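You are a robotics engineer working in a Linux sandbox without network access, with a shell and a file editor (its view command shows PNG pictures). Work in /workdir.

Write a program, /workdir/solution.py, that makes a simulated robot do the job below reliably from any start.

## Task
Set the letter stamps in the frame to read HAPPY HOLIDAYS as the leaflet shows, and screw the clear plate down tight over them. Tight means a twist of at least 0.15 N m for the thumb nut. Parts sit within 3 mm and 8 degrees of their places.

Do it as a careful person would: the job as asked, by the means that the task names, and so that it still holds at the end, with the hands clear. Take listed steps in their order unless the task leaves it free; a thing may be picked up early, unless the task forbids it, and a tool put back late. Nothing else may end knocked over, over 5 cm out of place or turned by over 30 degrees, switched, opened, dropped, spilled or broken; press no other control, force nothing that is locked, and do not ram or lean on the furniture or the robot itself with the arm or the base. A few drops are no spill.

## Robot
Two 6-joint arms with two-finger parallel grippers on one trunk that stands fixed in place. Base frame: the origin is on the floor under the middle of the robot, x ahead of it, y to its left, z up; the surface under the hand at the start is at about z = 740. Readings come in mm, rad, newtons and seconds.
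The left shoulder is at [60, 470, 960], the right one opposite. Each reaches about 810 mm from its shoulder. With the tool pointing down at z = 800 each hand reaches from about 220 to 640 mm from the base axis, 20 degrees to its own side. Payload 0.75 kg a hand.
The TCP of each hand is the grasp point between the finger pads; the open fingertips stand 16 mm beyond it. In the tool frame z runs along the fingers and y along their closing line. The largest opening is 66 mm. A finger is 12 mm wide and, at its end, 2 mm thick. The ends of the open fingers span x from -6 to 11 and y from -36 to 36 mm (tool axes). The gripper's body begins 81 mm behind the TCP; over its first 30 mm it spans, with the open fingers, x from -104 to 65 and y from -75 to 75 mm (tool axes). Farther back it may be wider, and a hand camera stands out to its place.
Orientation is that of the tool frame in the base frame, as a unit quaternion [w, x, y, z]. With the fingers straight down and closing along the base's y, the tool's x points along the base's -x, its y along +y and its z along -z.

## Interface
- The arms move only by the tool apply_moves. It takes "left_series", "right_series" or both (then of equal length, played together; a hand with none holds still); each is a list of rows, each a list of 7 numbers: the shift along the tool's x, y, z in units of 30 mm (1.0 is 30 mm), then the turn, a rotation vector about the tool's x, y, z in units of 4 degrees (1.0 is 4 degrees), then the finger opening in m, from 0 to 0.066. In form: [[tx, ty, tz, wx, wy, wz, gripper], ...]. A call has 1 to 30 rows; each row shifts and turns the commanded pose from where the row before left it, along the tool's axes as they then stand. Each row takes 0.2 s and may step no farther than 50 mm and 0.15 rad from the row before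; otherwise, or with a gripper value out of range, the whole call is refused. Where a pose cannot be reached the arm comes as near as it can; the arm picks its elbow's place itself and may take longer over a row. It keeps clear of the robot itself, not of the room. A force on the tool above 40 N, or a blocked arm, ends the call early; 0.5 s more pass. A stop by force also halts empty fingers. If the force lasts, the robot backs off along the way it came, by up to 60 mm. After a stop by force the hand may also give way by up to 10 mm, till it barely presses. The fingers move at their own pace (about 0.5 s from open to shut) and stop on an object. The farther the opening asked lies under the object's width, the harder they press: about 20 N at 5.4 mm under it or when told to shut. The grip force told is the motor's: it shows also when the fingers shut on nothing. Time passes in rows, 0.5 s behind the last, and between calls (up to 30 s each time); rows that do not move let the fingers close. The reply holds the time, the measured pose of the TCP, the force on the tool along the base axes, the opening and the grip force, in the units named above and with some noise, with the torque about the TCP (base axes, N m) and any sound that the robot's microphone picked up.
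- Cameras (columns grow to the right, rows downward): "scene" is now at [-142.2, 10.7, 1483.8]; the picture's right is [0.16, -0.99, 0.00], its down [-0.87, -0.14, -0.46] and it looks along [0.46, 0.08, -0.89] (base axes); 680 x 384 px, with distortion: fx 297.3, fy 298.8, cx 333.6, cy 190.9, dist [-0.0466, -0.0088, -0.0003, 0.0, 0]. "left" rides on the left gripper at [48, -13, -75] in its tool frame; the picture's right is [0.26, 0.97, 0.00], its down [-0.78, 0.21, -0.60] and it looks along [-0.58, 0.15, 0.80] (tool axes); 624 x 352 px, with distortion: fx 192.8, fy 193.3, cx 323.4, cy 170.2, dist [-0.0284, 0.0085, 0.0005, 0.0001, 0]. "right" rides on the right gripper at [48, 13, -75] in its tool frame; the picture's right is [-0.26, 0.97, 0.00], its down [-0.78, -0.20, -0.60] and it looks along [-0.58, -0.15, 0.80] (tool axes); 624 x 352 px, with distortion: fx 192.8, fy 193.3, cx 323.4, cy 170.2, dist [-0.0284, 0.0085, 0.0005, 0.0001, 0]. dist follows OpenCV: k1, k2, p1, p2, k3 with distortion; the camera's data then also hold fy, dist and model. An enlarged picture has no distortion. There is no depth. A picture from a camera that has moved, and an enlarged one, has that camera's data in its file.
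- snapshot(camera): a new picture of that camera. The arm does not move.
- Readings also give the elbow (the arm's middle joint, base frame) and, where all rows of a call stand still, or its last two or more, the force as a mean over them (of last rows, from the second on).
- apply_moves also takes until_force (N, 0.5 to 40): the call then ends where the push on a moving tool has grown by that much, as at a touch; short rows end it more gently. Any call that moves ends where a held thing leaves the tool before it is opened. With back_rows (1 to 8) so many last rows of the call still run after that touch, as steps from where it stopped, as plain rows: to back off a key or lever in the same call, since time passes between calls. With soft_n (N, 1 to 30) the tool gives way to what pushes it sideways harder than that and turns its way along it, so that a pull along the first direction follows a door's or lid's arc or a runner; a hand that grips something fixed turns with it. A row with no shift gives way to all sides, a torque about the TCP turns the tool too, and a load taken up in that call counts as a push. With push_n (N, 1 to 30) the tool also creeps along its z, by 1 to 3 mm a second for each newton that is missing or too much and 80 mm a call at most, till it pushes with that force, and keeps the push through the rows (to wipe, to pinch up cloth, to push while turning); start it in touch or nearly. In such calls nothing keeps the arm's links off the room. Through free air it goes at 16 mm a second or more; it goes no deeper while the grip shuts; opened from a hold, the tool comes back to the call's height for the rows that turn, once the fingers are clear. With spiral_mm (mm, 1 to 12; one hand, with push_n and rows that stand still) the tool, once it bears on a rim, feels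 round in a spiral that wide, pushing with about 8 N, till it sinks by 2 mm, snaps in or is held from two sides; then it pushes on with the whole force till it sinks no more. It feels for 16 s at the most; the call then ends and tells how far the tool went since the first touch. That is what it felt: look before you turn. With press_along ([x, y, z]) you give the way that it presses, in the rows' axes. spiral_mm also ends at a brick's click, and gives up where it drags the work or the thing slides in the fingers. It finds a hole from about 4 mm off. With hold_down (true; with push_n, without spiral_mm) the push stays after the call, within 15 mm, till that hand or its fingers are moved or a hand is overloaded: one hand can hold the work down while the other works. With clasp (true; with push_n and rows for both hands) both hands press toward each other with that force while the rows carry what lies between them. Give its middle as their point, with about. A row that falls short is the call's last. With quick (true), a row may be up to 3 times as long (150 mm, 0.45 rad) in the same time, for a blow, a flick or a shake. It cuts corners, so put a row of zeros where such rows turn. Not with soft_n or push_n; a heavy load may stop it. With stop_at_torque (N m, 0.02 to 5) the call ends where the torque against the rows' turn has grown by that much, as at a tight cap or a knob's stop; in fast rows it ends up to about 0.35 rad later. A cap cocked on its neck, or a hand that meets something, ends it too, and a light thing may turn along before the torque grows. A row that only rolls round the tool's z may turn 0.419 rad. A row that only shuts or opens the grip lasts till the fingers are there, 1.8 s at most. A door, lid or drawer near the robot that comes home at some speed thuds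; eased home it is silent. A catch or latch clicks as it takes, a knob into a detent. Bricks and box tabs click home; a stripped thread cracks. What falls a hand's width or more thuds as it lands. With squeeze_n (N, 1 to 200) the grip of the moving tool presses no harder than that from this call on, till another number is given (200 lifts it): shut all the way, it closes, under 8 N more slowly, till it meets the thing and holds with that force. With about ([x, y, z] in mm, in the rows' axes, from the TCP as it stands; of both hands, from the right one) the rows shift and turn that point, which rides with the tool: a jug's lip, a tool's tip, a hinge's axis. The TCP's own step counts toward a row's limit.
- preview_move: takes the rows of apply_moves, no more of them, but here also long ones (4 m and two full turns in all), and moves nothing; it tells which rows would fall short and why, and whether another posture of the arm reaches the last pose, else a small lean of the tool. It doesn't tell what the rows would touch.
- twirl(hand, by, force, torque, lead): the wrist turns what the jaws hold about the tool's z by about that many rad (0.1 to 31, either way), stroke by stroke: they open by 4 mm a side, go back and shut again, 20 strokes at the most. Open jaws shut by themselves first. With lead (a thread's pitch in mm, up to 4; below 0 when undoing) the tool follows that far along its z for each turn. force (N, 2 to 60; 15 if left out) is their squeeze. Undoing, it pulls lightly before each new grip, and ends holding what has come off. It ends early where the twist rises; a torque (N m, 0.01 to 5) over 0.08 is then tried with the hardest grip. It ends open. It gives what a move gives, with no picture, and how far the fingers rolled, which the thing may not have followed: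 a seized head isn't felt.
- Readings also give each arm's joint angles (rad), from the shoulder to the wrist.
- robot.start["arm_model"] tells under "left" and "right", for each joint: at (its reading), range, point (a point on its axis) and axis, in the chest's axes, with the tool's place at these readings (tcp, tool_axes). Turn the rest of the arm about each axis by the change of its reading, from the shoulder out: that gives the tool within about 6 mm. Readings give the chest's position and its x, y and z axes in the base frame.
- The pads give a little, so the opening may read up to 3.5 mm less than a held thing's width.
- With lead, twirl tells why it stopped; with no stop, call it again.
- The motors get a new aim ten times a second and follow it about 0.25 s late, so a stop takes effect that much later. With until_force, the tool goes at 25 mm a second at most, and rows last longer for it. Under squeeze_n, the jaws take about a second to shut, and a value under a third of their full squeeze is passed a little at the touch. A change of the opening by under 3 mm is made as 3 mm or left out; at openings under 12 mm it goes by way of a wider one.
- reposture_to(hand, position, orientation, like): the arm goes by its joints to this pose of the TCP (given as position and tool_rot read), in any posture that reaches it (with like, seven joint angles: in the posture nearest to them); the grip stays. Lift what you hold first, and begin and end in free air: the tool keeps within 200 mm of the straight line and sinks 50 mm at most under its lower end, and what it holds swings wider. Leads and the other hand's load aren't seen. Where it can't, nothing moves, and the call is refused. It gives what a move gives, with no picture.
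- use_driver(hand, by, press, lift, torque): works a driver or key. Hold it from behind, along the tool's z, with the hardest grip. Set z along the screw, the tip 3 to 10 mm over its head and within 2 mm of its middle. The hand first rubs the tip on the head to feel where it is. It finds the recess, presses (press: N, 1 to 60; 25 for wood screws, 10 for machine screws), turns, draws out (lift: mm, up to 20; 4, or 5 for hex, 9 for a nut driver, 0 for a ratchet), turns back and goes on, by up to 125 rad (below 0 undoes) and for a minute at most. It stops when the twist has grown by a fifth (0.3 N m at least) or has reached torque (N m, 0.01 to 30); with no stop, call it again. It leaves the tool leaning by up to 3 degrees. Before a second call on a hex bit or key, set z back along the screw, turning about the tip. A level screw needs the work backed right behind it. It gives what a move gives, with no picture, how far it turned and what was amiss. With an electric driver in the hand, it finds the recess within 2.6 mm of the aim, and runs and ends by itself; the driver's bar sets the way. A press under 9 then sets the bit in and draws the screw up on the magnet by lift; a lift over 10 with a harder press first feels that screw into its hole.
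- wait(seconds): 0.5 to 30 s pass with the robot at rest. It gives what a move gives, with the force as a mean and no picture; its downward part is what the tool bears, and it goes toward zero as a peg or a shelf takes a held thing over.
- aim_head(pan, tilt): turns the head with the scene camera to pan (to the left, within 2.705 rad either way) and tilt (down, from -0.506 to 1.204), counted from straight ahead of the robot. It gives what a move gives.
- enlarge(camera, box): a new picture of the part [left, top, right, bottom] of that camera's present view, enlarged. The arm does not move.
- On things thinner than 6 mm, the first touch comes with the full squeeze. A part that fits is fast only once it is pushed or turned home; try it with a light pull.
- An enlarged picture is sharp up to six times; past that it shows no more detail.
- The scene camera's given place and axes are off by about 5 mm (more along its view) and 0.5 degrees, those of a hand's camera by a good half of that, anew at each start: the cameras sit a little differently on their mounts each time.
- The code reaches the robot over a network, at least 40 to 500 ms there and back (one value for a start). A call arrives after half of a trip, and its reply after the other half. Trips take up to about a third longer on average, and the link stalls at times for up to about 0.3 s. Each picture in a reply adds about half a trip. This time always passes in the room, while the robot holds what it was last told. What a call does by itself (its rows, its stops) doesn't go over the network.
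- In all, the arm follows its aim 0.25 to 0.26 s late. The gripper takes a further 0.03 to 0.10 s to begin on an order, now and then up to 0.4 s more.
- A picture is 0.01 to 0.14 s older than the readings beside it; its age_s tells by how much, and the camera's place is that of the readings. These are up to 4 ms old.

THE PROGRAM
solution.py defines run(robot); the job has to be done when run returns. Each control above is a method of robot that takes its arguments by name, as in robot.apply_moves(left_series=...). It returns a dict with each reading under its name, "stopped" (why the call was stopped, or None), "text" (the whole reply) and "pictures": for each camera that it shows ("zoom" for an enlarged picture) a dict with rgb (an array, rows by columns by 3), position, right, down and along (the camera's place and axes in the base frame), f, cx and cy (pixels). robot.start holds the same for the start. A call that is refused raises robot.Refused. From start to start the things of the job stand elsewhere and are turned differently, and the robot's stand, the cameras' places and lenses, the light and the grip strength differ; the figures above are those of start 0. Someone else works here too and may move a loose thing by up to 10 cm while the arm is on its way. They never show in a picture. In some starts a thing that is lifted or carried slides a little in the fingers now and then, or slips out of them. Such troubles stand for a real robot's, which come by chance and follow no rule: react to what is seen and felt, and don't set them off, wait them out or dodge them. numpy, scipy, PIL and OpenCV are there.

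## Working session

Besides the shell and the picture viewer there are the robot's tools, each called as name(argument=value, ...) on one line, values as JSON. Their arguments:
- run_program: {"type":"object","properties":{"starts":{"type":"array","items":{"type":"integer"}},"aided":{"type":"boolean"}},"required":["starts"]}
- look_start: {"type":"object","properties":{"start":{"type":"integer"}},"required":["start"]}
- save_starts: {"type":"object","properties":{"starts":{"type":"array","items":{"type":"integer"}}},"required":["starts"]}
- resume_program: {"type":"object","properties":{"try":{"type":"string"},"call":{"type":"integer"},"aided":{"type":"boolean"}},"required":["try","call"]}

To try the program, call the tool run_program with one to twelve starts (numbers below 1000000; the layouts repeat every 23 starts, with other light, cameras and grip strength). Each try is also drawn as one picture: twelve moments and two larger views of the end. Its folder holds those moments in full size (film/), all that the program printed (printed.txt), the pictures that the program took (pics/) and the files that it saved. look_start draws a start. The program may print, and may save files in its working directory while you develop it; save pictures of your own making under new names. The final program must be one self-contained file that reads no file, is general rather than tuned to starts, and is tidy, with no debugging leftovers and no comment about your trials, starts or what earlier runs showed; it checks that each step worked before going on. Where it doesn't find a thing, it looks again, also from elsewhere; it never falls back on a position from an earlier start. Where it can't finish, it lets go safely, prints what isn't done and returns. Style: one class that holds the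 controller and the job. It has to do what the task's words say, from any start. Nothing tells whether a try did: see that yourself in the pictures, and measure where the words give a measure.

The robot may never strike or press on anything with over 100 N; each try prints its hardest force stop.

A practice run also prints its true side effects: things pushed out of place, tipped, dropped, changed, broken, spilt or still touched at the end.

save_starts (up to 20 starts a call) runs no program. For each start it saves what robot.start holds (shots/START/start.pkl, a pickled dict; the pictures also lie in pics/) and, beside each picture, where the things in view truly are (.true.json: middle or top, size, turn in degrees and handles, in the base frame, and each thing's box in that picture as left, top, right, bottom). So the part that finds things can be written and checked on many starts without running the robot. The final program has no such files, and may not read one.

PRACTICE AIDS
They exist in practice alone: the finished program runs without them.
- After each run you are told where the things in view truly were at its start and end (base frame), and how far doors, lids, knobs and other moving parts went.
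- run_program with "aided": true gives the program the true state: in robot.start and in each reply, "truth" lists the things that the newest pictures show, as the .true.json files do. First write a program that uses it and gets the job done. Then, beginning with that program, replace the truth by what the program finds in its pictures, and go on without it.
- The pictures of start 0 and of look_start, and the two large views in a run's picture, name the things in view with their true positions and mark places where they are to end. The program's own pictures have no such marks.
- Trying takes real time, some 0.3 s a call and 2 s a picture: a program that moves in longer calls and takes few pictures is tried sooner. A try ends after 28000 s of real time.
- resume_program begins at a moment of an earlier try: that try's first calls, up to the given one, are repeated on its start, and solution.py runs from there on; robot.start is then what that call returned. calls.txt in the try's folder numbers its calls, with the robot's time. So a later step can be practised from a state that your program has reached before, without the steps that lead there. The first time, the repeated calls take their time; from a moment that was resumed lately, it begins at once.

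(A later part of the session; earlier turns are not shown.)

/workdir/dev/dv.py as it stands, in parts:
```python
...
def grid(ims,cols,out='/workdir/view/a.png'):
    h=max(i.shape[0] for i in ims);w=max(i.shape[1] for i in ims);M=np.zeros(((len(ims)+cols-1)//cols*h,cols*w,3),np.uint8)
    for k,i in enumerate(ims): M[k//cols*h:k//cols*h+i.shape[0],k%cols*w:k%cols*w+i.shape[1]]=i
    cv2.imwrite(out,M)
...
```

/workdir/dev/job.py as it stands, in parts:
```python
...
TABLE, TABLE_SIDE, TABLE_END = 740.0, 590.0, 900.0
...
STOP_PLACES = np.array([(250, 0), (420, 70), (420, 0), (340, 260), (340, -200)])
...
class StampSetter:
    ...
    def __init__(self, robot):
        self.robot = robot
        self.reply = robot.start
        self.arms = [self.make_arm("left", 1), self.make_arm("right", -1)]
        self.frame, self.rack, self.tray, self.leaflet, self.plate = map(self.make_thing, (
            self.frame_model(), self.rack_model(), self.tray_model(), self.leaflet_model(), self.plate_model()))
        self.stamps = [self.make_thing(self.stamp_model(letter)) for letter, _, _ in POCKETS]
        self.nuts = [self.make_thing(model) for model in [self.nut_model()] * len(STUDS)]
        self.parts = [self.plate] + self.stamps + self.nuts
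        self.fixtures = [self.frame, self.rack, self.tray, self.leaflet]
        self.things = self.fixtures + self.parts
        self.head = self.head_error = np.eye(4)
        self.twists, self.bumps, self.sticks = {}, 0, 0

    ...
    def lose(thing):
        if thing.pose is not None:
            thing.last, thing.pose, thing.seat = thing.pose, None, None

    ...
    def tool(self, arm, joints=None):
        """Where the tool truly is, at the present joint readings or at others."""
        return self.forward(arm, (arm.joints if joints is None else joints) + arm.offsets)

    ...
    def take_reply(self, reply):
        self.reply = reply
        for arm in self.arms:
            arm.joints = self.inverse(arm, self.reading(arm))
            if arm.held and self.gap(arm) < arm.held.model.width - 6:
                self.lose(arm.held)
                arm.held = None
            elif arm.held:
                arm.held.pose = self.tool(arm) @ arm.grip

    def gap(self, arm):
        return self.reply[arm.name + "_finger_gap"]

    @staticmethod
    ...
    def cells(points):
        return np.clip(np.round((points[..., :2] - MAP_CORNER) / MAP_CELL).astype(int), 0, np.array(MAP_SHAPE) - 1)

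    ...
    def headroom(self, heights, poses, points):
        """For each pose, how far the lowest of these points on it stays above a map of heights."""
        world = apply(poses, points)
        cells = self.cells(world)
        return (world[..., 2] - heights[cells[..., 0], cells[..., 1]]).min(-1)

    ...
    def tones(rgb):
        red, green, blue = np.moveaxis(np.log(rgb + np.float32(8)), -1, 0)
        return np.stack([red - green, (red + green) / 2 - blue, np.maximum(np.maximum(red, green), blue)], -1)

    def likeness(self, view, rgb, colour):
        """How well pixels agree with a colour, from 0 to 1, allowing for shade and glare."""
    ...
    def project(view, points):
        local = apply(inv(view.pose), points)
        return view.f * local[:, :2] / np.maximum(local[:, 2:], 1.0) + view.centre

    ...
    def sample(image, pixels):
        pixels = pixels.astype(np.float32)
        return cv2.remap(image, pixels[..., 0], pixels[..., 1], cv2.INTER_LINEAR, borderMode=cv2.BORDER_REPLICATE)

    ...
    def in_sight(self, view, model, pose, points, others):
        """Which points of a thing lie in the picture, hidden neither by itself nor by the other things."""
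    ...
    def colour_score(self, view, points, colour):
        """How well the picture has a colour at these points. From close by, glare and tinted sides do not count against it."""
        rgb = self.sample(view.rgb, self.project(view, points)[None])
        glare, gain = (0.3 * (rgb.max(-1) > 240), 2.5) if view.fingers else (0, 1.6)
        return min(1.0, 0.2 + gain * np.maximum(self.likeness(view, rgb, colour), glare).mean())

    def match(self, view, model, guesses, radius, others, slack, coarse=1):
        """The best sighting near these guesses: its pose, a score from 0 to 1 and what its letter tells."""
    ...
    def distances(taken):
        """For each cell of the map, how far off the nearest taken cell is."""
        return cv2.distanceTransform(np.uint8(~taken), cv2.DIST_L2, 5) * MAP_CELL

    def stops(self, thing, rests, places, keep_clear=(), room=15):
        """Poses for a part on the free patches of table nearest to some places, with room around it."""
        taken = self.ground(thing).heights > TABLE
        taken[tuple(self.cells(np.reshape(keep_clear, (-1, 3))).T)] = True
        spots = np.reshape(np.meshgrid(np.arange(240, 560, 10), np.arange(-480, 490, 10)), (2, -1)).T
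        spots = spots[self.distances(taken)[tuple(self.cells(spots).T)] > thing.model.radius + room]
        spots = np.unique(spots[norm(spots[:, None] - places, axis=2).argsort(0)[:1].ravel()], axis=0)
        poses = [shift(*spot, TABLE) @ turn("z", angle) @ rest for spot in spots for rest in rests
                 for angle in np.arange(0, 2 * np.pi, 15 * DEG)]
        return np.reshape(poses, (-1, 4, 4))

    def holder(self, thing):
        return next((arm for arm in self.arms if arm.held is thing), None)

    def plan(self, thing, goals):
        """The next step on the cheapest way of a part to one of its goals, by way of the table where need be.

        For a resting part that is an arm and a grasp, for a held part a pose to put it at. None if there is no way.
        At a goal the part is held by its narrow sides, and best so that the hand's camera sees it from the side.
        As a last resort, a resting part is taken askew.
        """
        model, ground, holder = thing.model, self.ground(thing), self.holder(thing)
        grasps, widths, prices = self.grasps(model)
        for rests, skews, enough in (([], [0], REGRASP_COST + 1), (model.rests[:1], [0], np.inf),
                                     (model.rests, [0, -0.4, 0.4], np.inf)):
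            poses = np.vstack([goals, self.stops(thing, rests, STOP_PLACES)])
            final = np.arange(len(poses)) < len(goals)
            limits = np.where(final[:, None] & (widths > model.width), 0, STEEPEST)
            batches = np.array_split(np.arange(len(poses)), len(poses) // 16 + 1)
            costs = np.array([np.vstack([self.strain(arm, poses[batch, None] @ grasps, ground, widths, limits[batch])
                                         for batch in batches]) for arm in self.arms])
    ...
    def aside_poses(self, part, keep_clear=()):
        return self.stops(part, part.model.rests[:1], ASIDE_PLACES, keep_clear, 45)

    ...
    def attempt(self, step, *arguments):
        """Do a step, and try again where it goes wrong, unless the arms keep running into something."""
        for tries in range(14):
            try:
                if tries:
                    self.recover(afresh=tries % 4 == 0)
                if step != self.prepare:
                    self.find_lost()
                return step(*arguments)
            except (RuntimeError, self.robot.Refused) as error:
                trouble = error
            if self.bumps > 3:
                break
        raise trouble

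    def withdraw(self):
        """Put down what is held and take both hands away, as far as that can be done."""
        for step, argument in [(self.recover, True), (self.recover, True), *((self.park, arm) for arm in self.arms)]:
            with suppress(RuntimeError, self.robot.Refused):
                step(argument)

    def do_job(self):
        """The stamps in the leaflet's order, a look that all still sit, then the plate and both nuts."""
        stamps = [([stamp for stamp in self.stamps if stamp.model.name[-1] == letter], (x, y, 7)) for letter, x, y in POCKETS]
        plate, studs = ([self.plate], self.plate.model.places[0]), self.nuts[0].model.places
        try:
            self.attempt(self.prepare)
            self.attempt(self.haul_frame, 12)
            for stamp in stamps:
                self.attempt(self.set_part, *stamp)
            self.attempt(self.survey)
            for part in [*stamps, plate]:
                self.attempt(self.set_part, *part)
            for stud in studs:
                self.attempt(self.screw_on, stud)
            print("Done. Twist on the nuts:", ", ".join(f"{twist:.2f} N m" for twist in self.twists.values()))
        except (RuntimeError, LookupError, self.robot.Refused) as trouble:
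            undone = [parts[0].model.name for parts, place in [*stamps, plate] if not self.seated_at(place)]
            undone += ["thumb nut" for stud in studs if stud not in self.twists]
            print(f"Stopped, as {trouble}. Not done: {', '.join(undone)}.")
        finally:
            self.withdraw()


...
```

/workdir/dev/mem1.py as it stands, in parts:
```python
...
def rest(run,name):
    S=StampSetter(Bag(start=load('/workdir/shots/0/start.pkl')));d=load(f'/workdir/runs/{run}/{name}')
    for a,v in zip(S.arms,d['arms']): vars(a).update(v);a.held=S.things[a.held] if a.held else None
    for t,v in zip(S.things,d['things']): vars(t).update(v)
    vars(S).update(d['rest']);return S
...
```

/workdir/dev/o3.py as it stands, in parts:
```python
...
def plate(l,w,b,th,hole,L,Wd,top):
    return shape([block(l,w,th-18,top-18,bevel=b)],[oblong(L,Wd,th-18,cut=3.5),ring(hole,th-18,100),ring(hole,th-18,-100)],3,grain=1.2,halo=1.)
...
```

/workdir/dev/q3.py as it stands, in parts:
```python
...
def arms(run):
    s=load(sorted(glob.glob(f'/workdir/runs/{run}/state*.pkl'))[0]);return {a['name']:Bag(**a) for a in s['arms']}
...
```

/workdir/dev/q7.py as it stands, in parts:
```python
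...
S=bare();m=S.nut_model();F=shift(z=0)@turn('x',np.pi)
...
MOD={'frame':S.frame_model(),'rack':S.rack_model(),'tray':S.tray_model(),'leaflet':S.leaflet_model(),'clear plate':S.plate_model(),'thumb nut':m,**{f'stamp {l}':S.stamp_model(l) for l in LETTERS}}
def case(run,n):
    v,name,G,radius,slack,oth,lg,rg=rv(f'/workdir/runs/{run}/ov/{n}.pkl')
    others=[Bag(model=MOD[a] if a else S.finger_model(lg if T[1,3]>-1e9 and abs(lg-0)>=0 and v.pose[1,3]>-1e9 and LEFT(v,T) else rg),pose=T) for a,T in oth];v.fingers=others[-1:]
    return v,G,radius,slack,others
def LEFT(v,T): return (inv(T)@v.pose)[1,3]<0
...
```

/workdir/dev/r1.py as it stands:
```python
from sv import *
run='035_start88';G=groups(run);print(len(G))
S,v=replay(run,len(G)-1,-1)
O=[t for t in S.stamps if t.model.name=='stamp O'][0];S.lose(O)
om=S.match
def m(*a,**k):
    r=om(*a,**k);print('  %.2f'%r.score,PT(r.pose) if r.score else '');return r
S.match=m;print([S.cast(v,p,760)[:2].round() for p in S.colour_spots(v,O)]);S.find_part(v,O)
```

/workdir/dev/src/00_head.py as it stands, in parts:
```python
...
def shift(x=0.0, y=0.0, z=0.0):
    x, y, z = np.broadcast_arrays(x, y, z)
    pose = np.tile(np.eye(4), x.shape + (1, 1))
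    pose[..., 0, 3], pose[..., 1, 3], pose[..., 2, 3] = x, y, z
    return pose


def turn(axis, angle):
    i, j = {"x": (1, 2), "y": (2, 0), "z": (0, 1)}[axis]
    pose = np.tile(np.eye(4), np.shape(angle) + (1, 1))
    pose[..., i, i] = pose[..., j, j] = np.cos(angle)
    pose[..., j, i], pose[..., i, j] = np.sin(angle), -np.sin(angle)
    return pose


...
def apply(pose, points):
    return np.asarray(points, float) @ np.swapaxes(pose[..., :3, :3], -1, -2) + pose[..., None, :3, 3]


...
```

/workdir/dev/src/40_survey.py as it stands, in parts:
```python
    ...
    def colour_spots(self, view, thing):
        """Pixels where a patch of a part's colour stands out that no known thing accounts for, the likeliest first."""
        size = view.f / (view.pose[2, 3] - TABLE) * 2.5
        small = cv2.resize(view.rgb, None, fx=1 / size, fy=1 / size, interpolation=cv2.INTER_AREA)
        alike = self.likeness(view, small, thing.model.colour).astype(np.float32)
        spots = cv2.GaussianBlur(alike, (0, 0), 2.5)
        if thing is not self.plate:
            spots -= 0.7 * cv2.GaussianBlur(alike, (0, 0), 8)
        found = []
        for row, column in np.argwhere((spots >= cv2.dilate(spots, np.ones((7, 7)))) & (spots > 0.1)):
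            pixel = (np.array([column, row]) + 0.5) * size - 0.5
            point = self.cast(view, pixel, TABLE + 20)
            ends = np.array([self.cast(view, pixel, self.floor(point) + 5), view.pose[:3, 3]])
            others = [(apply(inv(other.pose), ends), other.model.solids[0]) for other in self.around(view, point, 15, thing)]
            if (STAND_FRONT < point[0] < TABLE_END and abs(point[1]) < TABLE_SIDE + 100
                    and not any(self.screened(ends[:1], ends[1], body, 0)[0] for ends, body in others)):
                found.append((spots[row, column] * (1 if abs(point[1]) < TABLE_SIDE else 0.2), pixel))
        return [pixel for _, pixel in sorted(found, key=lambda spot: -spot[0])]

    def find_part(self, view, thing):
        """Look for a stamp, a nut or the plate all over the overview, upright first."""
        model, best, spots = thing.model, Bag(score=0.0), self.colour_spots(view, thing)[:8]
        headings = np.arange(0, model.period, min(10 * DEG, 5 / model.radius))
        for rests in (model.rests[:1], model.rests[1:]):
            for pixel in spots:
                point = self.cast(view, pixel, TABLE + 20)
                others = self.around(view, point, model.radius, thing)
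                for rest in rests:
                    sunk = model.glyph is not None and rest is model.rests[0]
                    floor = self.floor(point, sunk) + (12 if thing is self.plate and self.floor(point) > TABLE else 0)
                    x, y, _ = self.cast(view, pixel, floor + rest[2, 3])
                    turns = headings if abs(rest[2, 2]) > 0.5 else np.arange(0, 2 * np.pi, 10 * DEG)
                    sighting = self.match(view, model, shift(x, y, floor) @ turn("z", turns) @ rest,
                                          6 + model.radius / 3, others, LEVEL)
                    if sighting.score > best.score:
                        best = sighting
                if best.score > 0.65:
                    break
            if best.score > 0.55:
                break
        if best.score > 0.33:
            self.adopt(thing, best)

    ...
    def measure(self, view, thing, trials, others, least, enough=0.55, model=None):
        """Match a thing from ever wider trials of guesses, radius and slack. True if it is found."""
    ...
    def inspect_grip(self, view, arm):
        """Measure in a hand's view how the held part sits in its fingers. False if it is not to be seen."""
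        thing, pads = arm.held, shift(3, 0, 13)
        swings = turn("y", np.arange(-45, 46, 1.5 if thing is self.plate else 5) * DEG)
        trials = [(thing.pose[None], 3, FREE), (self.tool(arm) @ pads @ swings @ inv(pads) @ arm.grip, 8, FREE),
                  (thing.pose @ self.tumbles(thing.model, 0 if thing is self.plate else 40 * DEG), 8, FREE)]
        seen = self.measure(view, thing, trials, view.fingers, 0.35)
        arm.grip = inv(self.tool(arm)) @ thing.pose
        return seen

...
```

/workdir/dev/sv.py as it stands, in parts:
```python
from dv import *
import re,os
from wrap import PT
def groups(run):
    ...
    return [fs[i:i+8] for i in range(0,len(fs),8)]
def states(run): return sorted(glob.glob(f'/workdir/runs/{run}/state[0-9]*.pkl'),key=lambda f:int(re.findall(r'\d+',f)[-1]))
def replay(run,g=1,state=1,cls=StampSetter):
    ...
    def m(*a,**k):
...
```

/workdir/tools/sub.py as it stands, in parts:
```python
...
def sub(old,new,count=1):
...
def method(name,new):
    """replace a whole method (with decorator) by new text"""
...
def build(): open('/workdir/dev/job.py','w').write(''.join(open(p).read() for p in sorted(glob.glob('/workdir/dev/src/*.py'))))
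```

```bash
cd /workdir/dev && cat > r3.py <<'E'
from q7 import *
import mem1
def show(run,ns,name):
    R=mem1.rest(run,sorted(glob.glob(f'/workdir/runs/{run}/state[1-9]*.pkl'))[0].split('/')[-1])
    for n in ns:
        v,G,radius,slack,others=case(run,n);m=MOD[name];v.white[:2]=R.arms[0 if LEFT(v,others[-1].pose) else 1].cast
        b=S.match(v,Bag(**{**vars(m),'colour':None}),G,radius,others,slack)
        skin=m.solids[0].skin;skin=skin[S.in_sight(v,m,b.pose,skin,others)];P=apply(b.pose,skin)
        rgb=S.sample(v.rgb,S.project(v,P)[None]);t=(S.tones(rgb)-v.white)[0]
        print(run,n,'%.2f'%b.score,'col %.2f'%S.colour_score(v,P,m.colour),m.colour,v.white,len(t))
        for p,c,tt,l in list(zip(skin,rgb[0],t,S.likeness(v,rgb,m.colour)[0]))[::2]: print('   ',p,c,tt,'%.2f'%l)
show('035_start82',[157,161],'stamp D')
show('034_start77',[81],'stamp P')
show('033_start68',[166],'stamp Y')
E
python3 r3.py
```

```text
035_start82 157 0.77 col 1.00 (-0.17, -0.42, 0.6) [0.04 0.15 5.1 ] 25
    [-8.8   2.8   4.25] [39 42 55] [-0.11 -0.41 -0.96] 0.81
    [-8.8  -5.6   4.25] [44 42 50] [-0.   -0.27 -1.04] 0.38
    [-8.8  -1.2   4.57] [43 44 56] [-0.06 -0.36 -0.94] 0.65
    [-8.8  5.6  2. ] [38 42 55] [-0.13 -0.42 -0.96] 0.90
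    [-8.8   5.6  -4.75] [40 42 52] [-0.08 -0.35 -1.01] 0.82
    [-8.8   6.   -1.21] [37 40 53] [-0.11 -0.42 -0.99] 0.80
    [-5.6 -8.8 -2.5] [59 59 58] [-0.04 -0.13 -0.9 ] 0.08
    [ 5.53 -2.63  7.  ] [ 7 12 17] [-0.33 -0.51 -1.88] 0.01
    [1.19 1.13 7.  ] [ 7 13 22] [-0.38 -0.67 -1.7 ] 0.00
    [5.93 1.13 7.  ] [ 9 11 18] [-0.16 -0.51 -1.84] 0.02
    [-5.33 -5.6   7.  ] [23 30 48] [-0.25 -0.64 -1.07] 0.51
    [-5.81 -1.36  7.  ] [23 31 50] [-0.27 -0.66 -1.04] 0.31
    [-1.19 -5.99  7.  ] [10 16 26] [-0.33 -0.64 -1.57] 0.04
035_start82 161 0.77 col 0.41 (-0.17, -0.42, 0.6) [0.04 0.15 5.  ] 25
    [-8.8   2.8   4.25] [37 32 35] [ 0.07 -0.16 -1.2 ] 0.01
    [-8.8  -5.6   4.25] [36 34 36] [ 0.   -0.17 -1.22] 0.08
    [-8.8  -1.2   4.57] [36 33 35] [ 0.03 -0.16 -1.22] 0.04
    [-8.8  5.6  2. ] [40 36 38] [ 0.04 -0.15 -1.13] 0.02
    [-8.8   5.6  -4.75] [37 33 35] [ 0.05 -0.15 -1.2 ] 0.02
    [-8.8   6.   -1.21] [40 34 37] [ 0.09 -0.15 -1.13] 0.01
    [-5.6 -8.8 -2.5] [47 48 52] [-0.06 -0.22 -0.91] 0.53
    [ 5.53 -2.63  7.  ] [ 5  9 16] [-0.31 -0.62 -1.83] 0.01
    [1.19 1.13 7.  ] [ 9 14 26] [-0.3  -0.71 -1.48] 0.03
    [5.93 1.13 7.  ] [ 7 12 19] [-0.33 -0.59 -1.71] 0.03
    [-5.33 -5.6   7.  ] [22 31 48] [-0.31 -0.64 -0.98] 0.29
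    [-5.81 -1.36  7.  ] [25 35 53] [-0.31 -0.63 -0.89] 0.33
    [-1.19 -5.99  7.  ] [ 8 15 26] [-0.41 -0.72 -1.48] 0.00
034_start77 81 0.20 col 1.00 (0.4, 0.07, 0.8) [-0.02  0.03  4.95] 24
    [ 2.8  -8.8   4.25] [106  63  72] [ 0.5   0.09 -0.21] 1.00
    [-5.6 -8.8 -2.5] [138  92  98] [0.4  0.1  0.04] 0.93
    [-1.2  -8.8   0.71] [141  93 103] [0.41 0.07 0.06] 1.00
    [ 5.6 -8.8  2. ] [98 61 71] [ 0.45  0.05 -0.28] 0.94
    [-2.8  -8.8  -4.75] [139  91 100] [0.42 0.08 0.05] 0.99
    [ 1.2  -8.8  -1.21] [138  89  99] [0.43 0.08 0.04] 1.00
    [-2.77  5.27  7.  ] [80 52 58] [ 0.41  0.07 -0.47] 1.00
    [5.53 5.27 7.  ] [78 49 60] [ 0.43  0.   -0.49] 0.65
    [1.19 5.64 7.  ] [86 58 64] [ 0.38  0.06 -0.4 ] 1.00
    [-5.53  2.5   7.  ] [71 45 54] [ 0.42  0.01 -0.58] 0.76
    [ 2.57 -5.6   7.  ] [81 48 55] [ 0.49  0.08 -0.46] 1.00
    [-1.3  -1.36  7.  ] [66 43 48] [ 0.4   0.06 -0.64] 1.00
033_start68 166 0.28 col 1.00 (0.36, 0.42, 0.45) [-0.08  0.01  5.29] 36
    [-2.8   8.8   4.25] [53 38 24] [ 0.36  0.49 -1.18] 0.87
    [5.6  8.8  4.25] [56 39 24] [ 0.39  0.53 -1.13] 0.86
    [1.2  8.8  4.57] [52 37 23] [ 0.36  0.51 -1.19] 0.85
    [-5.6  8.8  2. ] [58 41 28] [ 0.37  0.45 -1.1 ] 1.00
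    [-5.6   8.8  -4.75] [121  85  61] [ 0.4   0.45 -0.43] 0.99
    [-6.    8.8  -1.21] [116  83  60] [ 0.39  0.44 -0.47] 1.00
    [-8.8   2.8   4.25] [73 69 60] [ 0.13  0.14 -0.89] 0.13
    [-8.8  -5.6   4.25] [51 46 36] [ 0.17  0.24 -1.21] 0.57
    [-8.8  -1.2   4.57] [58 53 43] [ 0.16  0.21 -1.1 ] 0.42
    [-8.8  5.6  2. ] [80 79 71] [ 0.09  0.09 -0.81] 0.03
    [-8.8   5.6  -4.75] [96 95 86] [ 0.09  0.09 -0.64] 0.02
    [-8.8   6.   -1.21] [101 100  91] [ 0.09  0.08 -0.6 ] 0.02
    [-2.77  5.27  7.  ] [77 72 60] [ 0.14  0.18 -0.85] 0.26
    [5.53 5.27 7.  ] [51 36 25] [ 0.37  0.42 -1.21] 1.00
    [1.19 5.64 7.  ] [99 98 88] [ 0.09  0.09 -0.62] 0.03
    [-5.53  2.5   7.  ] [51 38 27] [ 0.33  0.39 -1.21] 1.00
    [ 2.57 -5.6   7.  ] [41 39 33] [ 0.12  0.15 -1.4 ] 0.13
    [-1.3  -1.36  7.  ] [45 35 25] [ 0.29  0.36 -1.32] 0.98
```

```bash
cd /workdir && grep -E "stamp H" runs/035_start83/log.txt | grep -v plan | cut -c1-150 | head -40; grep -E "stamp H" runs/033_start66/log.txt | grep -v plan | cut -c1-150 | head -24
```

```text
[83 161s] SURVEY leaflet [756.4, 160.1, 745.7] y-91.9 t0.0; clear plate [611.7, -136.9, 777.3] y92.6 t0.0; stamp H [503.3, 544.7, 763.0] y69.7 t0.0; s
[119 240s] ===== set_part stamp H (-42.0, 20.0, 7)
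[123 252s]   m52 stamp H 0.88 [503.1, 544.4, 763.2] y72.5 t0.4 d [-0.2, -0.2, 0.2] 2.8 v [0.0, -18.3, -0.0, -18.2]
[129 261s]   m53 stamp H 0.88 [503.2, 543.4, 796.5] y72.4 t1.1 d [0.4, -1.1, -0.2] 0.9 v [0.0, -16.2, -0.2, -16.2]
[133 272s]   m54 stamp H 0.89 [363.4, 88.7, 800.6] y-100.0 t0.7 d [0.1, 0.1, -0.3] 0.8 v [0.0, -10.7, -0.0, -10.7]
[135 275s]   m56 stamp H 0.88 [361.9, 88.0, 785.7] y-99.5 t0.3 d [-0.1, 0.0, -0.0] 0.5 v [0.0, -11.1, -0.0, -11.1]
[141 284s]   m59 stamp H 0.88 [362.0, 88.2, 764.3] y-99.1 t0.7 d [0.4, -0.0, 0.1] 0.8 v [-0.1, -12.0, 0.0, -12.0]
[141 284s]  SEAT stamp H True [-42.1, 20.2, 6.8] y0.6 t0.7
[247 471s] ===== set_part stamp H (-73.5, -20.0, 7)
[250 479s]   m95 stamp H 0.51 [478.0, 368.7, 748.4] y-66.6 t90.1 d [0.9, -1.1, -0.6] 2.6
[250 479s]   m96 stamp H 0.49 [478.1, 368.7, 748.3] y-66.5 t89.8 d [0.9, -1.1, -0.6] 19.7
[250 479s]   m97 stamp H 0.55 [478.4, 368.9, 750.6] y-66.4 t104.9 d [1.2, -1.0, 1.6] 86.1
[254 498s]   m98 stamp H 0.73 [477.0, 369.3, 748.3] y-66.5 t90.1 d [-1.0, 0.5, -0.1] 2.6 v [-0.0, -2.8, 0.0, -2.8]
[260 507s]   m99 stamp H 0.75 [478.3, 368.8, 782.5] y-66.9 t91.4 d [-0.1, 0.4, -0.3] 1.4 v [0.0, -7.0, -0.1, -7.0]
[263 518s]   m100 stamp H 0.78 [340.7, 260.6, 783.7] y105.1 t90.1 d [-0.0, -0.1, -0.2] 0.2 v [0.0, -6.8, -0.1, -6.8]
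[270 532s]   m101 stamp H 0.73 [339.9, 260.9, 748.4] y105.3 t90.6 d [0.2, 1.0, -0.6] 0.7 v [-0.2, -18.9, 0.0, -18.9]
[275 539s]   m102 stamp H 0.90 [340.3, 262.4, 782.0] y-75.3 t90.5 d [0.6, 0.3, 0.4] 0.7 v [0.0, -18.0, -0.0, -18.1]
[278 548s]   m103 stamp H 0.75 [340.2, 260.1, 799.0] y60.1 t0.3 d [-0.0, 0.0, 0.0] 0.3 v [0.0, -18.4, -0.1, -18.5]
[285 560s]   m104 stamp H 0.83 [341.0, 259.4, 762.3] y59.8 t0.2 d [0.3, 0.6, -0.7] 0.3 v [0.0, -18.8, -0.2, -18.9]
[290 568s]   m105 stamp H 0.88 [342.8, 258.0, 797.3] y59.7 t0.8 d [0.8, -0.4, -0.2] 0.6 v [0.0, -19.2, -0.1, -19.3]
[294 577s]   m106 stamp H 0.85 [328.5, 126.4, 800.9] y-99.7 t0.0 d [-0.0, 0.1, -0.1] 0.4 v [0.0, -9.7, -0.1, -9.8]
[296 579s]   m108 stamp H 0.88 [326.7, 126.2, 784.1] y-99.6 t0.0 d [-0.0, -0.0, -0.1] 0.1 v [0.0, -10.1, -0.1, -10.2]
[301 588s]   m111 stamp H 0.88 [327.2, 125.7, 764.8] y-99.6 t0.4 d [-0.2, 0.5, 0.7] 0.5 v [0.0, -12.4, -0.1, -12.4]
[301 588s]  SEAT stamp H True [-73.4, -20.1, 7.2] y0.0 t0.4
[469 886s] ===== set_part stamp H (-42.0, 20.0, 7)
[469 886s] ===== set_part stamp H (-73.5, -20.0, 7)
[84 156s] SURVEY leaflet [691.7, 58.8, 743.1] y-90.6 t0.1; clear plate [623.5, -147.9, 777.8] y91.3 t0.0; stamp H [678.2, 399.5, 763.0] y142.6 t0.0; s
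[119 225s] ===== set_part stamp H (-42.0, 20.0, 7)
[122 234s]   m24 stamp H 0.81 [678.9, 399.8, 763.7] y144.3 t0.2 d [0.8, 0.2, 0.7] 1.8 v [0.0, -17.5, -0.0, -17.5]
[128 242s]   m25 stamp H 0.79 [680.2, 400.9, 800.0] y144.1 t0.4 d [-0.0, 0.7, -0.3] 0.7 v [0.0, -16.8, -0.2, -16.9]
[132 252s]   m26 stamp H 0.91 [348.5, 88.3, 801.0] y-96.5 t0.2 d [0.1, 0.3, -0.4] 0.3 v [0.0, -3.2, -0.0, -3.3]
[136 257s]   m28 stamp H 0.90 [347.5, 89.4, 783.0] y-97.0 t0.1 d [0.0, -0.1, 0.1] 0.4 v [0.0, -3.7, -0.0, -3.7]
[145 268s]   m31 stamp H 0.90 [348.9, 88.2, 764.9] y-95.9 t0.2 d [-0.3, -0.9, 0.8] 0.7 v [-0.0, -7.4, 0.0, -7.4]
[145 268s]  SEAT stamp H True [-41.8, 19.9, 7.3] y0.5 t0.2
[227 384s] ===== set_part stamp H (-73.5, -20.0, 7)
[230 398s]   m64 stamp H 0.57 [488.4, 466.5, 750.4] y-174.2 t86.6 d [-0.3, 0.5, 1.4] 3.5
[234 413s]   m65 stamp H 0.50 [489.2, 465.6, 749.1] y-173.5 t88.0 d [0.8, -0.9, -1.3] 1.6 v [-15.9, -0.9, -15.9, 0.0]
[234 413s]   m66 stamp H 0.78 [488.9, 466.2, 749.6] y169.7 t90.0 d [0.5, -0.3, -0.8] 92.0 v [0.0, -15.7, -0.4, -15.8]
[237 421s]   m67 stamp H 0.71 [488.7, 466.3, 749.0] y-17.9 t90.2 d [-0.2, 0.1, -0.6] 0.5 v [0.0, -2.6, -0.1, -2.6]
[243 429s]   m68 stamp H 0.78 [489.2, 467.0, 783.0] y-110.7 t90.3 d [0.3, 1.1, 0.7] 0.4 v [0.0, -8.5, -0.2, -8.5]
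[246 438s]   m69 stamp H 0.77 [339.7, 260.2, 784.3] y41.9 t89.7 d [-0.2, -0.1, -0.5] 0.2 v [0.0, -8.6, -0.2, -8.6]
[253 449s]   m70 stamp H 0.85 [341.1, 257.9, 749.4] y99.9 t90.0 d [-0.2, -1.4, 0.4] 0.5 v [0.0, -19.0, -0.4, -19.0]
[258 456s]   m71 stamp H 0.85 [341.7, 256.9, 782.7] y-173.0 t90.9 d [0.5, 0.4, -0.3] 1.5 v [0.0, -17.9, -0.5, -17.8]
[262 468s]   m72 stamp H 0.87 [341.1, 259.7, 798.5] y-104.9 t0.2 d [-0.0, -0.0, 0.0] 0.2 v [0.0, -18.5, -0.4, -18.5]
[270 486s]   m73 stamp H 0.83 [341.6, 259.5, 763.0] y-104.3 t0.4 d [0.3, -0.9, -0.0] 0.8 v [0.0, -18.7, -0.1, -18.7]
[276 494s]   m74 stamp H 0.85 [341.0, 259.1, 796.6] y-104.4 t0.5 d [0.1, -0.0, 0.0] 0.3 v [0.0, -19.4, -0.3, -19.3]
[279 498s]   m75 stamp H 0.90 [311.0, 125.4, 799.6] y-96.4 t0.8 d [-0.0, -0.1, -0.3] 0.3 v [0.0, -11.1, -0.1, -11.1]
[281 500s]   m77 stamp H 0.91 [312.4, 124.2, 784.0] y-96.4 t0.1 d [-0.0, 0.0, 0.1] 0.1 v [0.0, -10.9, -0.0, -10.9]
[286 507s]   m80 stamp H 0.89 [313.2, 123.4, 764.6] y-95.9 t1.5 d [0.3, -0.7, 0.2] 1.5 v [0.0, -12.8, -0.2, -12.8]
[286 507s]  SEAT stamp H True [-73.1, -19.4, 7.2] y0.4 t1.5
```

```bash
cd /workdir && cp -r dev/src dev/src_ctx9 && cat tools/sub.py && cat > /tmp/e1.py <<'E'
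import sys;sys.path.insert(0,'/workdir/tools')
from sub import *
sub('''        """How well the picture has a colour at these points. From close by, glare and tinted sides do not count against it."""
        rgb = self.sample(view.rgb, self.project(view, points)[None])
        glare, gain = (0.3 * (rgb.max(-1) > 240), 2.5) if view.fingers else (0, 1.6)
        return min(1.0, 0.2 + gain * np.maximum(self.likeness(view, rgb, colour), glare).mean())''',
'''        """How well the picture has a colour at these points. From close by, glare and deep shade do not count against it."""
        rgb = self.sample(view.rgb, self.project(view, points)[None])
        blind, gain = (0.3 * ((rgb.max(-1) > 240) | (rgb.max(-1) < 40)), 2.5) if view.fingers else (0, 1.6)
        return min(1.0, 0.2 + gain * np.maximum(self.likeness(view, rgb, colour), blind).mean())''')
sub('''        seen = self.measure(view, thing, trials, view.fingers, 0.35)
''','''        seen = self.measure(view, thing, trials, view.fingers, 0.35, model=Bag(**{**vars(thing.model), "colour": None}))
''')
sub('''        model, best, spots = thing.model, Bag(score=0.0), self.colour_spots(view, thing)[:8]
''','''        model, best, spots = thing.model, Bag(score=0.0), self.colour_spots(view, thing)
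''')
sub('''        for rests in (model.rests[:1], model.rests[1:]):
            for pixel in spots:
''','''        for pixels, rests in ((spots[:8], model.rests[:1]), (spots[:8], model.rests[1:]), (spots[8:40], model.rests)):
            for pixel in pixels:
''')
sub('''                found.append((spots[row, column] * (1 if abs(point[1]) < TABLE_SIDE else 0.2), pixel))''',
'''                near = thing.last is not None and norm(point - thing.last[:3, 3]) < 130
                found.append((spots[row, column] * (2 if near else 1 if abs(point[1]) < TABLE_SIDE else 0.2), pixel))''')
sub('''            if arm.held and self.gap(arm) < arm.held.model.width - 6:
                self.lose(arm.held)
                arm.held = None
            elif arm.held:
                arm.held.pose = self.tool(arm) @ arm.grip
''','''            if arm.held:
                arm.held.pose = self.tool(arm) @ arm.grip
                if self.gap(arm) < arm.held.model.width - 6:
                    self.lose(arm.held)
                    arm.held = None
''')
method('stops','''    def stops(self, thing, rests, places, keep_clear=(), room=15):
        """Poses for a part on the free patches of table nearest to some places, with so much room around it if there is."""
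        ground = self.ground(thing)
        taken = ground.heights > TABLE
        taken[tuple(self.cells(np.reshape(keep_clear, (-1, 3))).T)] = True
        spots = np.reshape(np.meshgrid(np.arange(240, 560, 10), np.arange(-480, 490, 10)), (2, -1)).T
        free = self.distances(taken)[tuple(self.cells(spots).T)]
        spots = spots[free >= min(thing.model.radius + room, 0.85 * free.max())]
        spots = np.unique(spots[norm(spots[:, None] - places, axis=2).argmin(0)], axis=0)
        poses = np.reshape([shift(*spot, TABLE) @ turn("z", np.arange(24) * np.pi / 12) @ rest
                            for spot in spots for rest in rests], (-1, 4, 4))
        return poses[self.headroom(ground.wide, poses, thing.model.points) > -2]
''')
sub('''        model, ground, holder = thing.model, self.ground(thing), self.holder(thing)
''','''        if len(goals) == 0:
            return None
        model, ground, holder = thing.model, self.ground(thing), self.holder(thing)
''')
sub('''        self.reply = robot.start
''','''        self.reply = robot.start
        self.troubles = (RuntimeError, ValueError, robot.Refused)
''')
sub('''            except (RuntimeError, self.robot.Refused) as error:''','''            except self.troubles as error:''')
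sub('''            with suppress(RuntimeError, self.robot.Refused):
                step(argument)''','''            with suppress(*self.troubles):
                step(argument)''')
sub('''        except (RuntimeError, LookupError, self.robot.Refused) as trouble:''','''        except (LookupError, *self.troubles) as trouble:''')
build()
E
python3 /tmp/e1.py; cd dev; sed -i 's/Bag(start=load(/Bag(Refused=KeyError,start=load(/' sv.py mem1.py; time python3 r1.py | cut -c1-300 | tail -12
cat > r4.py <<'E'
from mem1 import *
for run in sorted(glob.glob('/workdir/runs/03[45]_start*')):
    run=os.path.basename(run);S=rest(run,os.path.basename(states(run)[-1]))
    if S.plate.seat is None: continue
    S.plate.seat=None;g=S.aside_poses(S.plate);st=S.plan(S.plate,g)
    print(run,len(g),np.unique(g[:,:2,3],axis=0).tolist(),st and round(st.cost,1),len(S.stops(S.plate,S.plate.model.rests,STOP_PLACES)),len(S.stops(S.stamps[0],S.stamps[0].model.rests,STOP_PLACES)),len(S.stops(S.nuts[0],S.nuts[0].model.rests,STOP_PLACES)))
E
python3 r4.py
```

```text
import glob
def sub(old,new,count=1):
    hits=[p for p in sorted(glob.glob('/workdir/dev/src/*.py')) if old in open(p).read()]
    assert len(hits)==1,(len(hits),old[:80])
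    s=open(hits[0]).read();assert count==0 or s.count(old)==count,(s.count(old),old[:80])
    open(hits[0],'w').write(s.replace(old,new))
def method(name,new):
    """replace a whole method (with decorator) by new text"""
    import re
    for p in sorted(glob.glob('/workdir/dev/src/*.py')):
        s=open(p).read();m=re.search(r'(    @staticmethod\n)?    def '+name+r'\(.*?\n(?=\n    (def |@|# -)|\n*\Z|\n\ndef )',s,re.S)
        if m:
            new=new.strip('\n');s=s[:m.start()]+(new+'\n' if new else '')+s[m.end()+(0 if new else 1):];open(p,'w').write(s);return
    raise KeyError(name)
def build(): open('/workdir/dev/job.py','w').write(''.join(open(p).read() for p in sorted(glob.glob('/workdir/dev/src/*.py'))))
  0.06 [262.9, -653.3, 763.0] y0.4 t0.0
  0.17 [248.8, -657.6, 747.0] y1.1 t180.0
  0.19 [273.0, -656.5, 749.0] y-48.0 t90.0
  0.19 [272.9, -656.4, 749.0] y82.1 t90.0
  0.19 [273.0, -656.4, 749.0] y123.7 t90.0
  0.19 [273.1, -656.5, 749.0] y-97.6 t90.0
  0.06 [262.9, -654.6, 763.0] y90.6 t0.0
  0.21 [286.7, -658.2, 747.0] y14.1 t180.0
  0.19 [278.0, -657.3, 749.0] y-13.0 t90.0
  0.19 [278.0, -657.3, 749.0] y88.9 t90.0
  0.19 [278.0, -657.3, 749.0] y167.3 t90.0
  0.19 [278.0, -657.2, 749.0] y-91.1 t90.0
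034_start69 48 [[330.0, -420.0], [330.0, 330.0]] 0.7 96 720 360
034_start71 48 [[330.0, -280.0], [330.0, 330.0]] 1.0 96 720 360
034_start72 48 [[340.0, -430.0], [340.0, 460.0]] 1.0 96 720 360
034_start73 48 [[340.0, -420.0], [340.0, 450.0]] 1.0 96 720 360
034_start75 48 [[350.0, -440.0], [350.0, 480.0]] 1.0 96 720 360
034_start76 24 [[360.0, -430.0]] 1.2 72 720 360
034_start77 48 [[330.0, -280.0], [330.0, 330.0]] 1.0 96 720 360
034_start78 24 [[360.0, -380.0]] 1.2 72 720 360
034_start79 48 [[330.0, -280.0], [330.0, 330.0]] 1.0 96 720 360
034_start80 48 [[330.0, -430.0], [330.0, 330.0]] 1.0 96 720 360
034_start87 48 [[330.0, -430.0], [330.0, 330.0]] 1.0 96 720 360
035_start81 48 [[330.0, -280.0], [330.0, 390.0]] 1.0 120 720 360
035_start83 24 [[360.0, -340.0]] 1.2 96 720 360
035_start84 24 [[360.0, 410.0]] 1.0 96 720 360
035_start85 24 [[360.0, 390.0]] 1.0 48 720 360
035_start86 48 [[340.0, -430.0], [530.0, 70.0]] 1.0 96 720 360
035_start89 24 [[360.0, -300.0]] 1.2 96 720 360
035_start90 48 [[340.0, -440.0], [340.0, 460.0]] 1.0 96 720 360
035_start91 48 [[350.0, -430.0], [350.0, 480.0]] 1.0 72 720 360
035_start92 48 [[330.0, -420.0], [330.0, 330.0]] 0.9 96 720 360
035_start93 48 [[340.0, -400.0], [340.0, 450.0]] 1.0 96 720 360
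real	0m22.256s
user	0m22.192s
sys	0m0.147s
```

```bash
cd /workdir/dev; python3 r1.py | cut -c1-200 | head -24; cat > r5.py <<'E'
from sv import *
run='035_start88';G=groups(run)
S,v=replay(run,len(G)-1,-1)
O=[t for t in S.stamps if t.model.name=='stamp O'][0];S.lose(O)
px=S.project(v,np.array([[399,598,749.]]))[0];print(px,v.white)
u,w=px.astype(int);c=v.rgb[w-50:w+50,u-50:u+50]
L=S.likeness(v,c,O.model.colour)
grid([cv2.resize(c[...,::-1],None,fx=5,fy=5),cv2.resize(np.uint8(np.dstack([L]*3)*255),None,fx=5,fy=5)],2)
for k in range(40,62,3): print(c[k,48],S.tones(c[k,48])-v.white)
E
python3 r5.py
```

```text
3
[array([400., 595.]), array([497., 406.]), array([553., 260.]), array([ 509., -290.]), array([612., 260.]), array([ 444., -166.]), array([616., 286.]), array([502., 260.]), array([565., 337.]), array(
  0.16 [392.6, 591.0, 763.0] y15.8 t0.0
  0.05 [484.1, 393.7, 771.6] y89.5 t0.0
  0.05 [533.3, 252.0, 771.6] y90.5 t0.0
  0.02 [515.1, -297.9, 770.1] y178.0 t0.0
  0.06 [602.2, 240.9, 771.6] y-0.0 t0.0
  0.04 [451.0, -171.0, 770.1] y3.3 t0.0
  0.04 [602.2, 291.6, 771.6] y90.1 t0.0
  0.05 [484.2, 251.9, 771.6] y0.7 t0.0
  0.20 [393.8, 594.1, 747.0] y120.0 t180.0
  0.54 [403.2, 601.0, 749.0] y60.3 t90.0
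  0.54 [403.2, 601.0, 749.0] y109.9 t90.0
  0.54 [403.2, 601.0, 749.0] y-119.3 t90.0
  0.54 [403.2, 601.0, 749.0] y-70.0 t90.0
  0.18 [472.4, 385.4, 771.6] y6.4 t180.0
  0.21 [477.6, 410.6, 773.6] y-143.0 t90.0
  0.19 [477.6, 410.6, 773.6] y83.8 t90.0
  0.21 [477.6, 410.7, 773.6] y44.5 t90.0
  0.19 [477.6, 410.6, 773.6] y-96.3 t90.0
  0.11 [532.0, 250.7, 771.6] y12.1 t180.0
  0.20 [529.5, 241.2, 773.6] y87.3 t90.0
  0.20 [529.5, 241.2, 773.6] y178.9 t90.0
  0.20 [529.5, 241.2, 773.6] y-94.4 t90.0
[149.22 643.06] [-0.05  0.02  5.28]
[228 121  62] [0.65 0.89 0.18]
[223 126  74] [0.59 0.74 0.16]
[129  71  28] [ 0.6   1.04 -0.36]
[210 173 127] [0.24 0.37 0.1 ]
[201 165 116] [0.24 0.41 0.06]
[210 173 122] [0.24 0.4  0.1 ]
[211 173 122] [0.24 0.41 0.11]
[213 176 125] [0.23 0.4  0.11]
```

View /workdir/view/a.png

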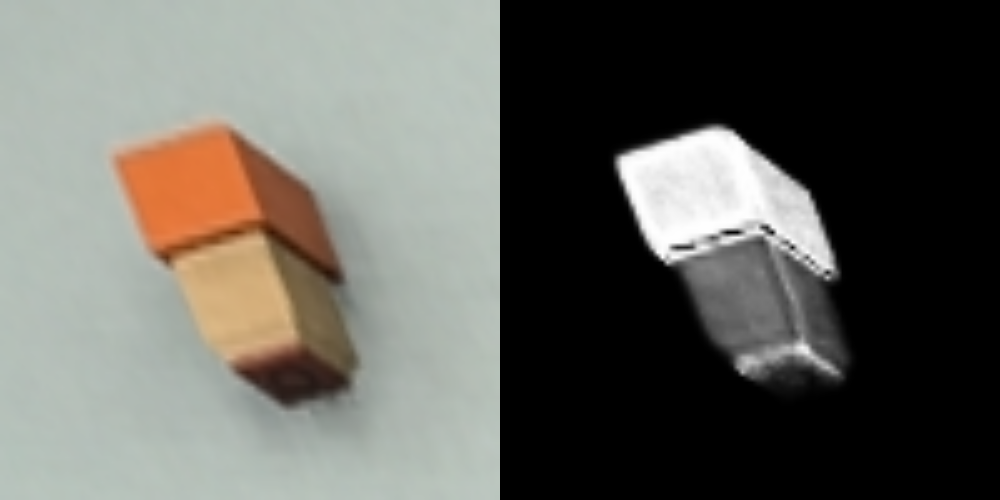

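```bash
cd /workdir && cp dev/sol_dev.py solution.py && cat solution.py
```

```text
import sys; sys.path.insert(0,'/workdir/dev')
from wrap import *
def run(robot):
    S=Dev(robot,9000)
    S.do_job()
    S.dump()
```

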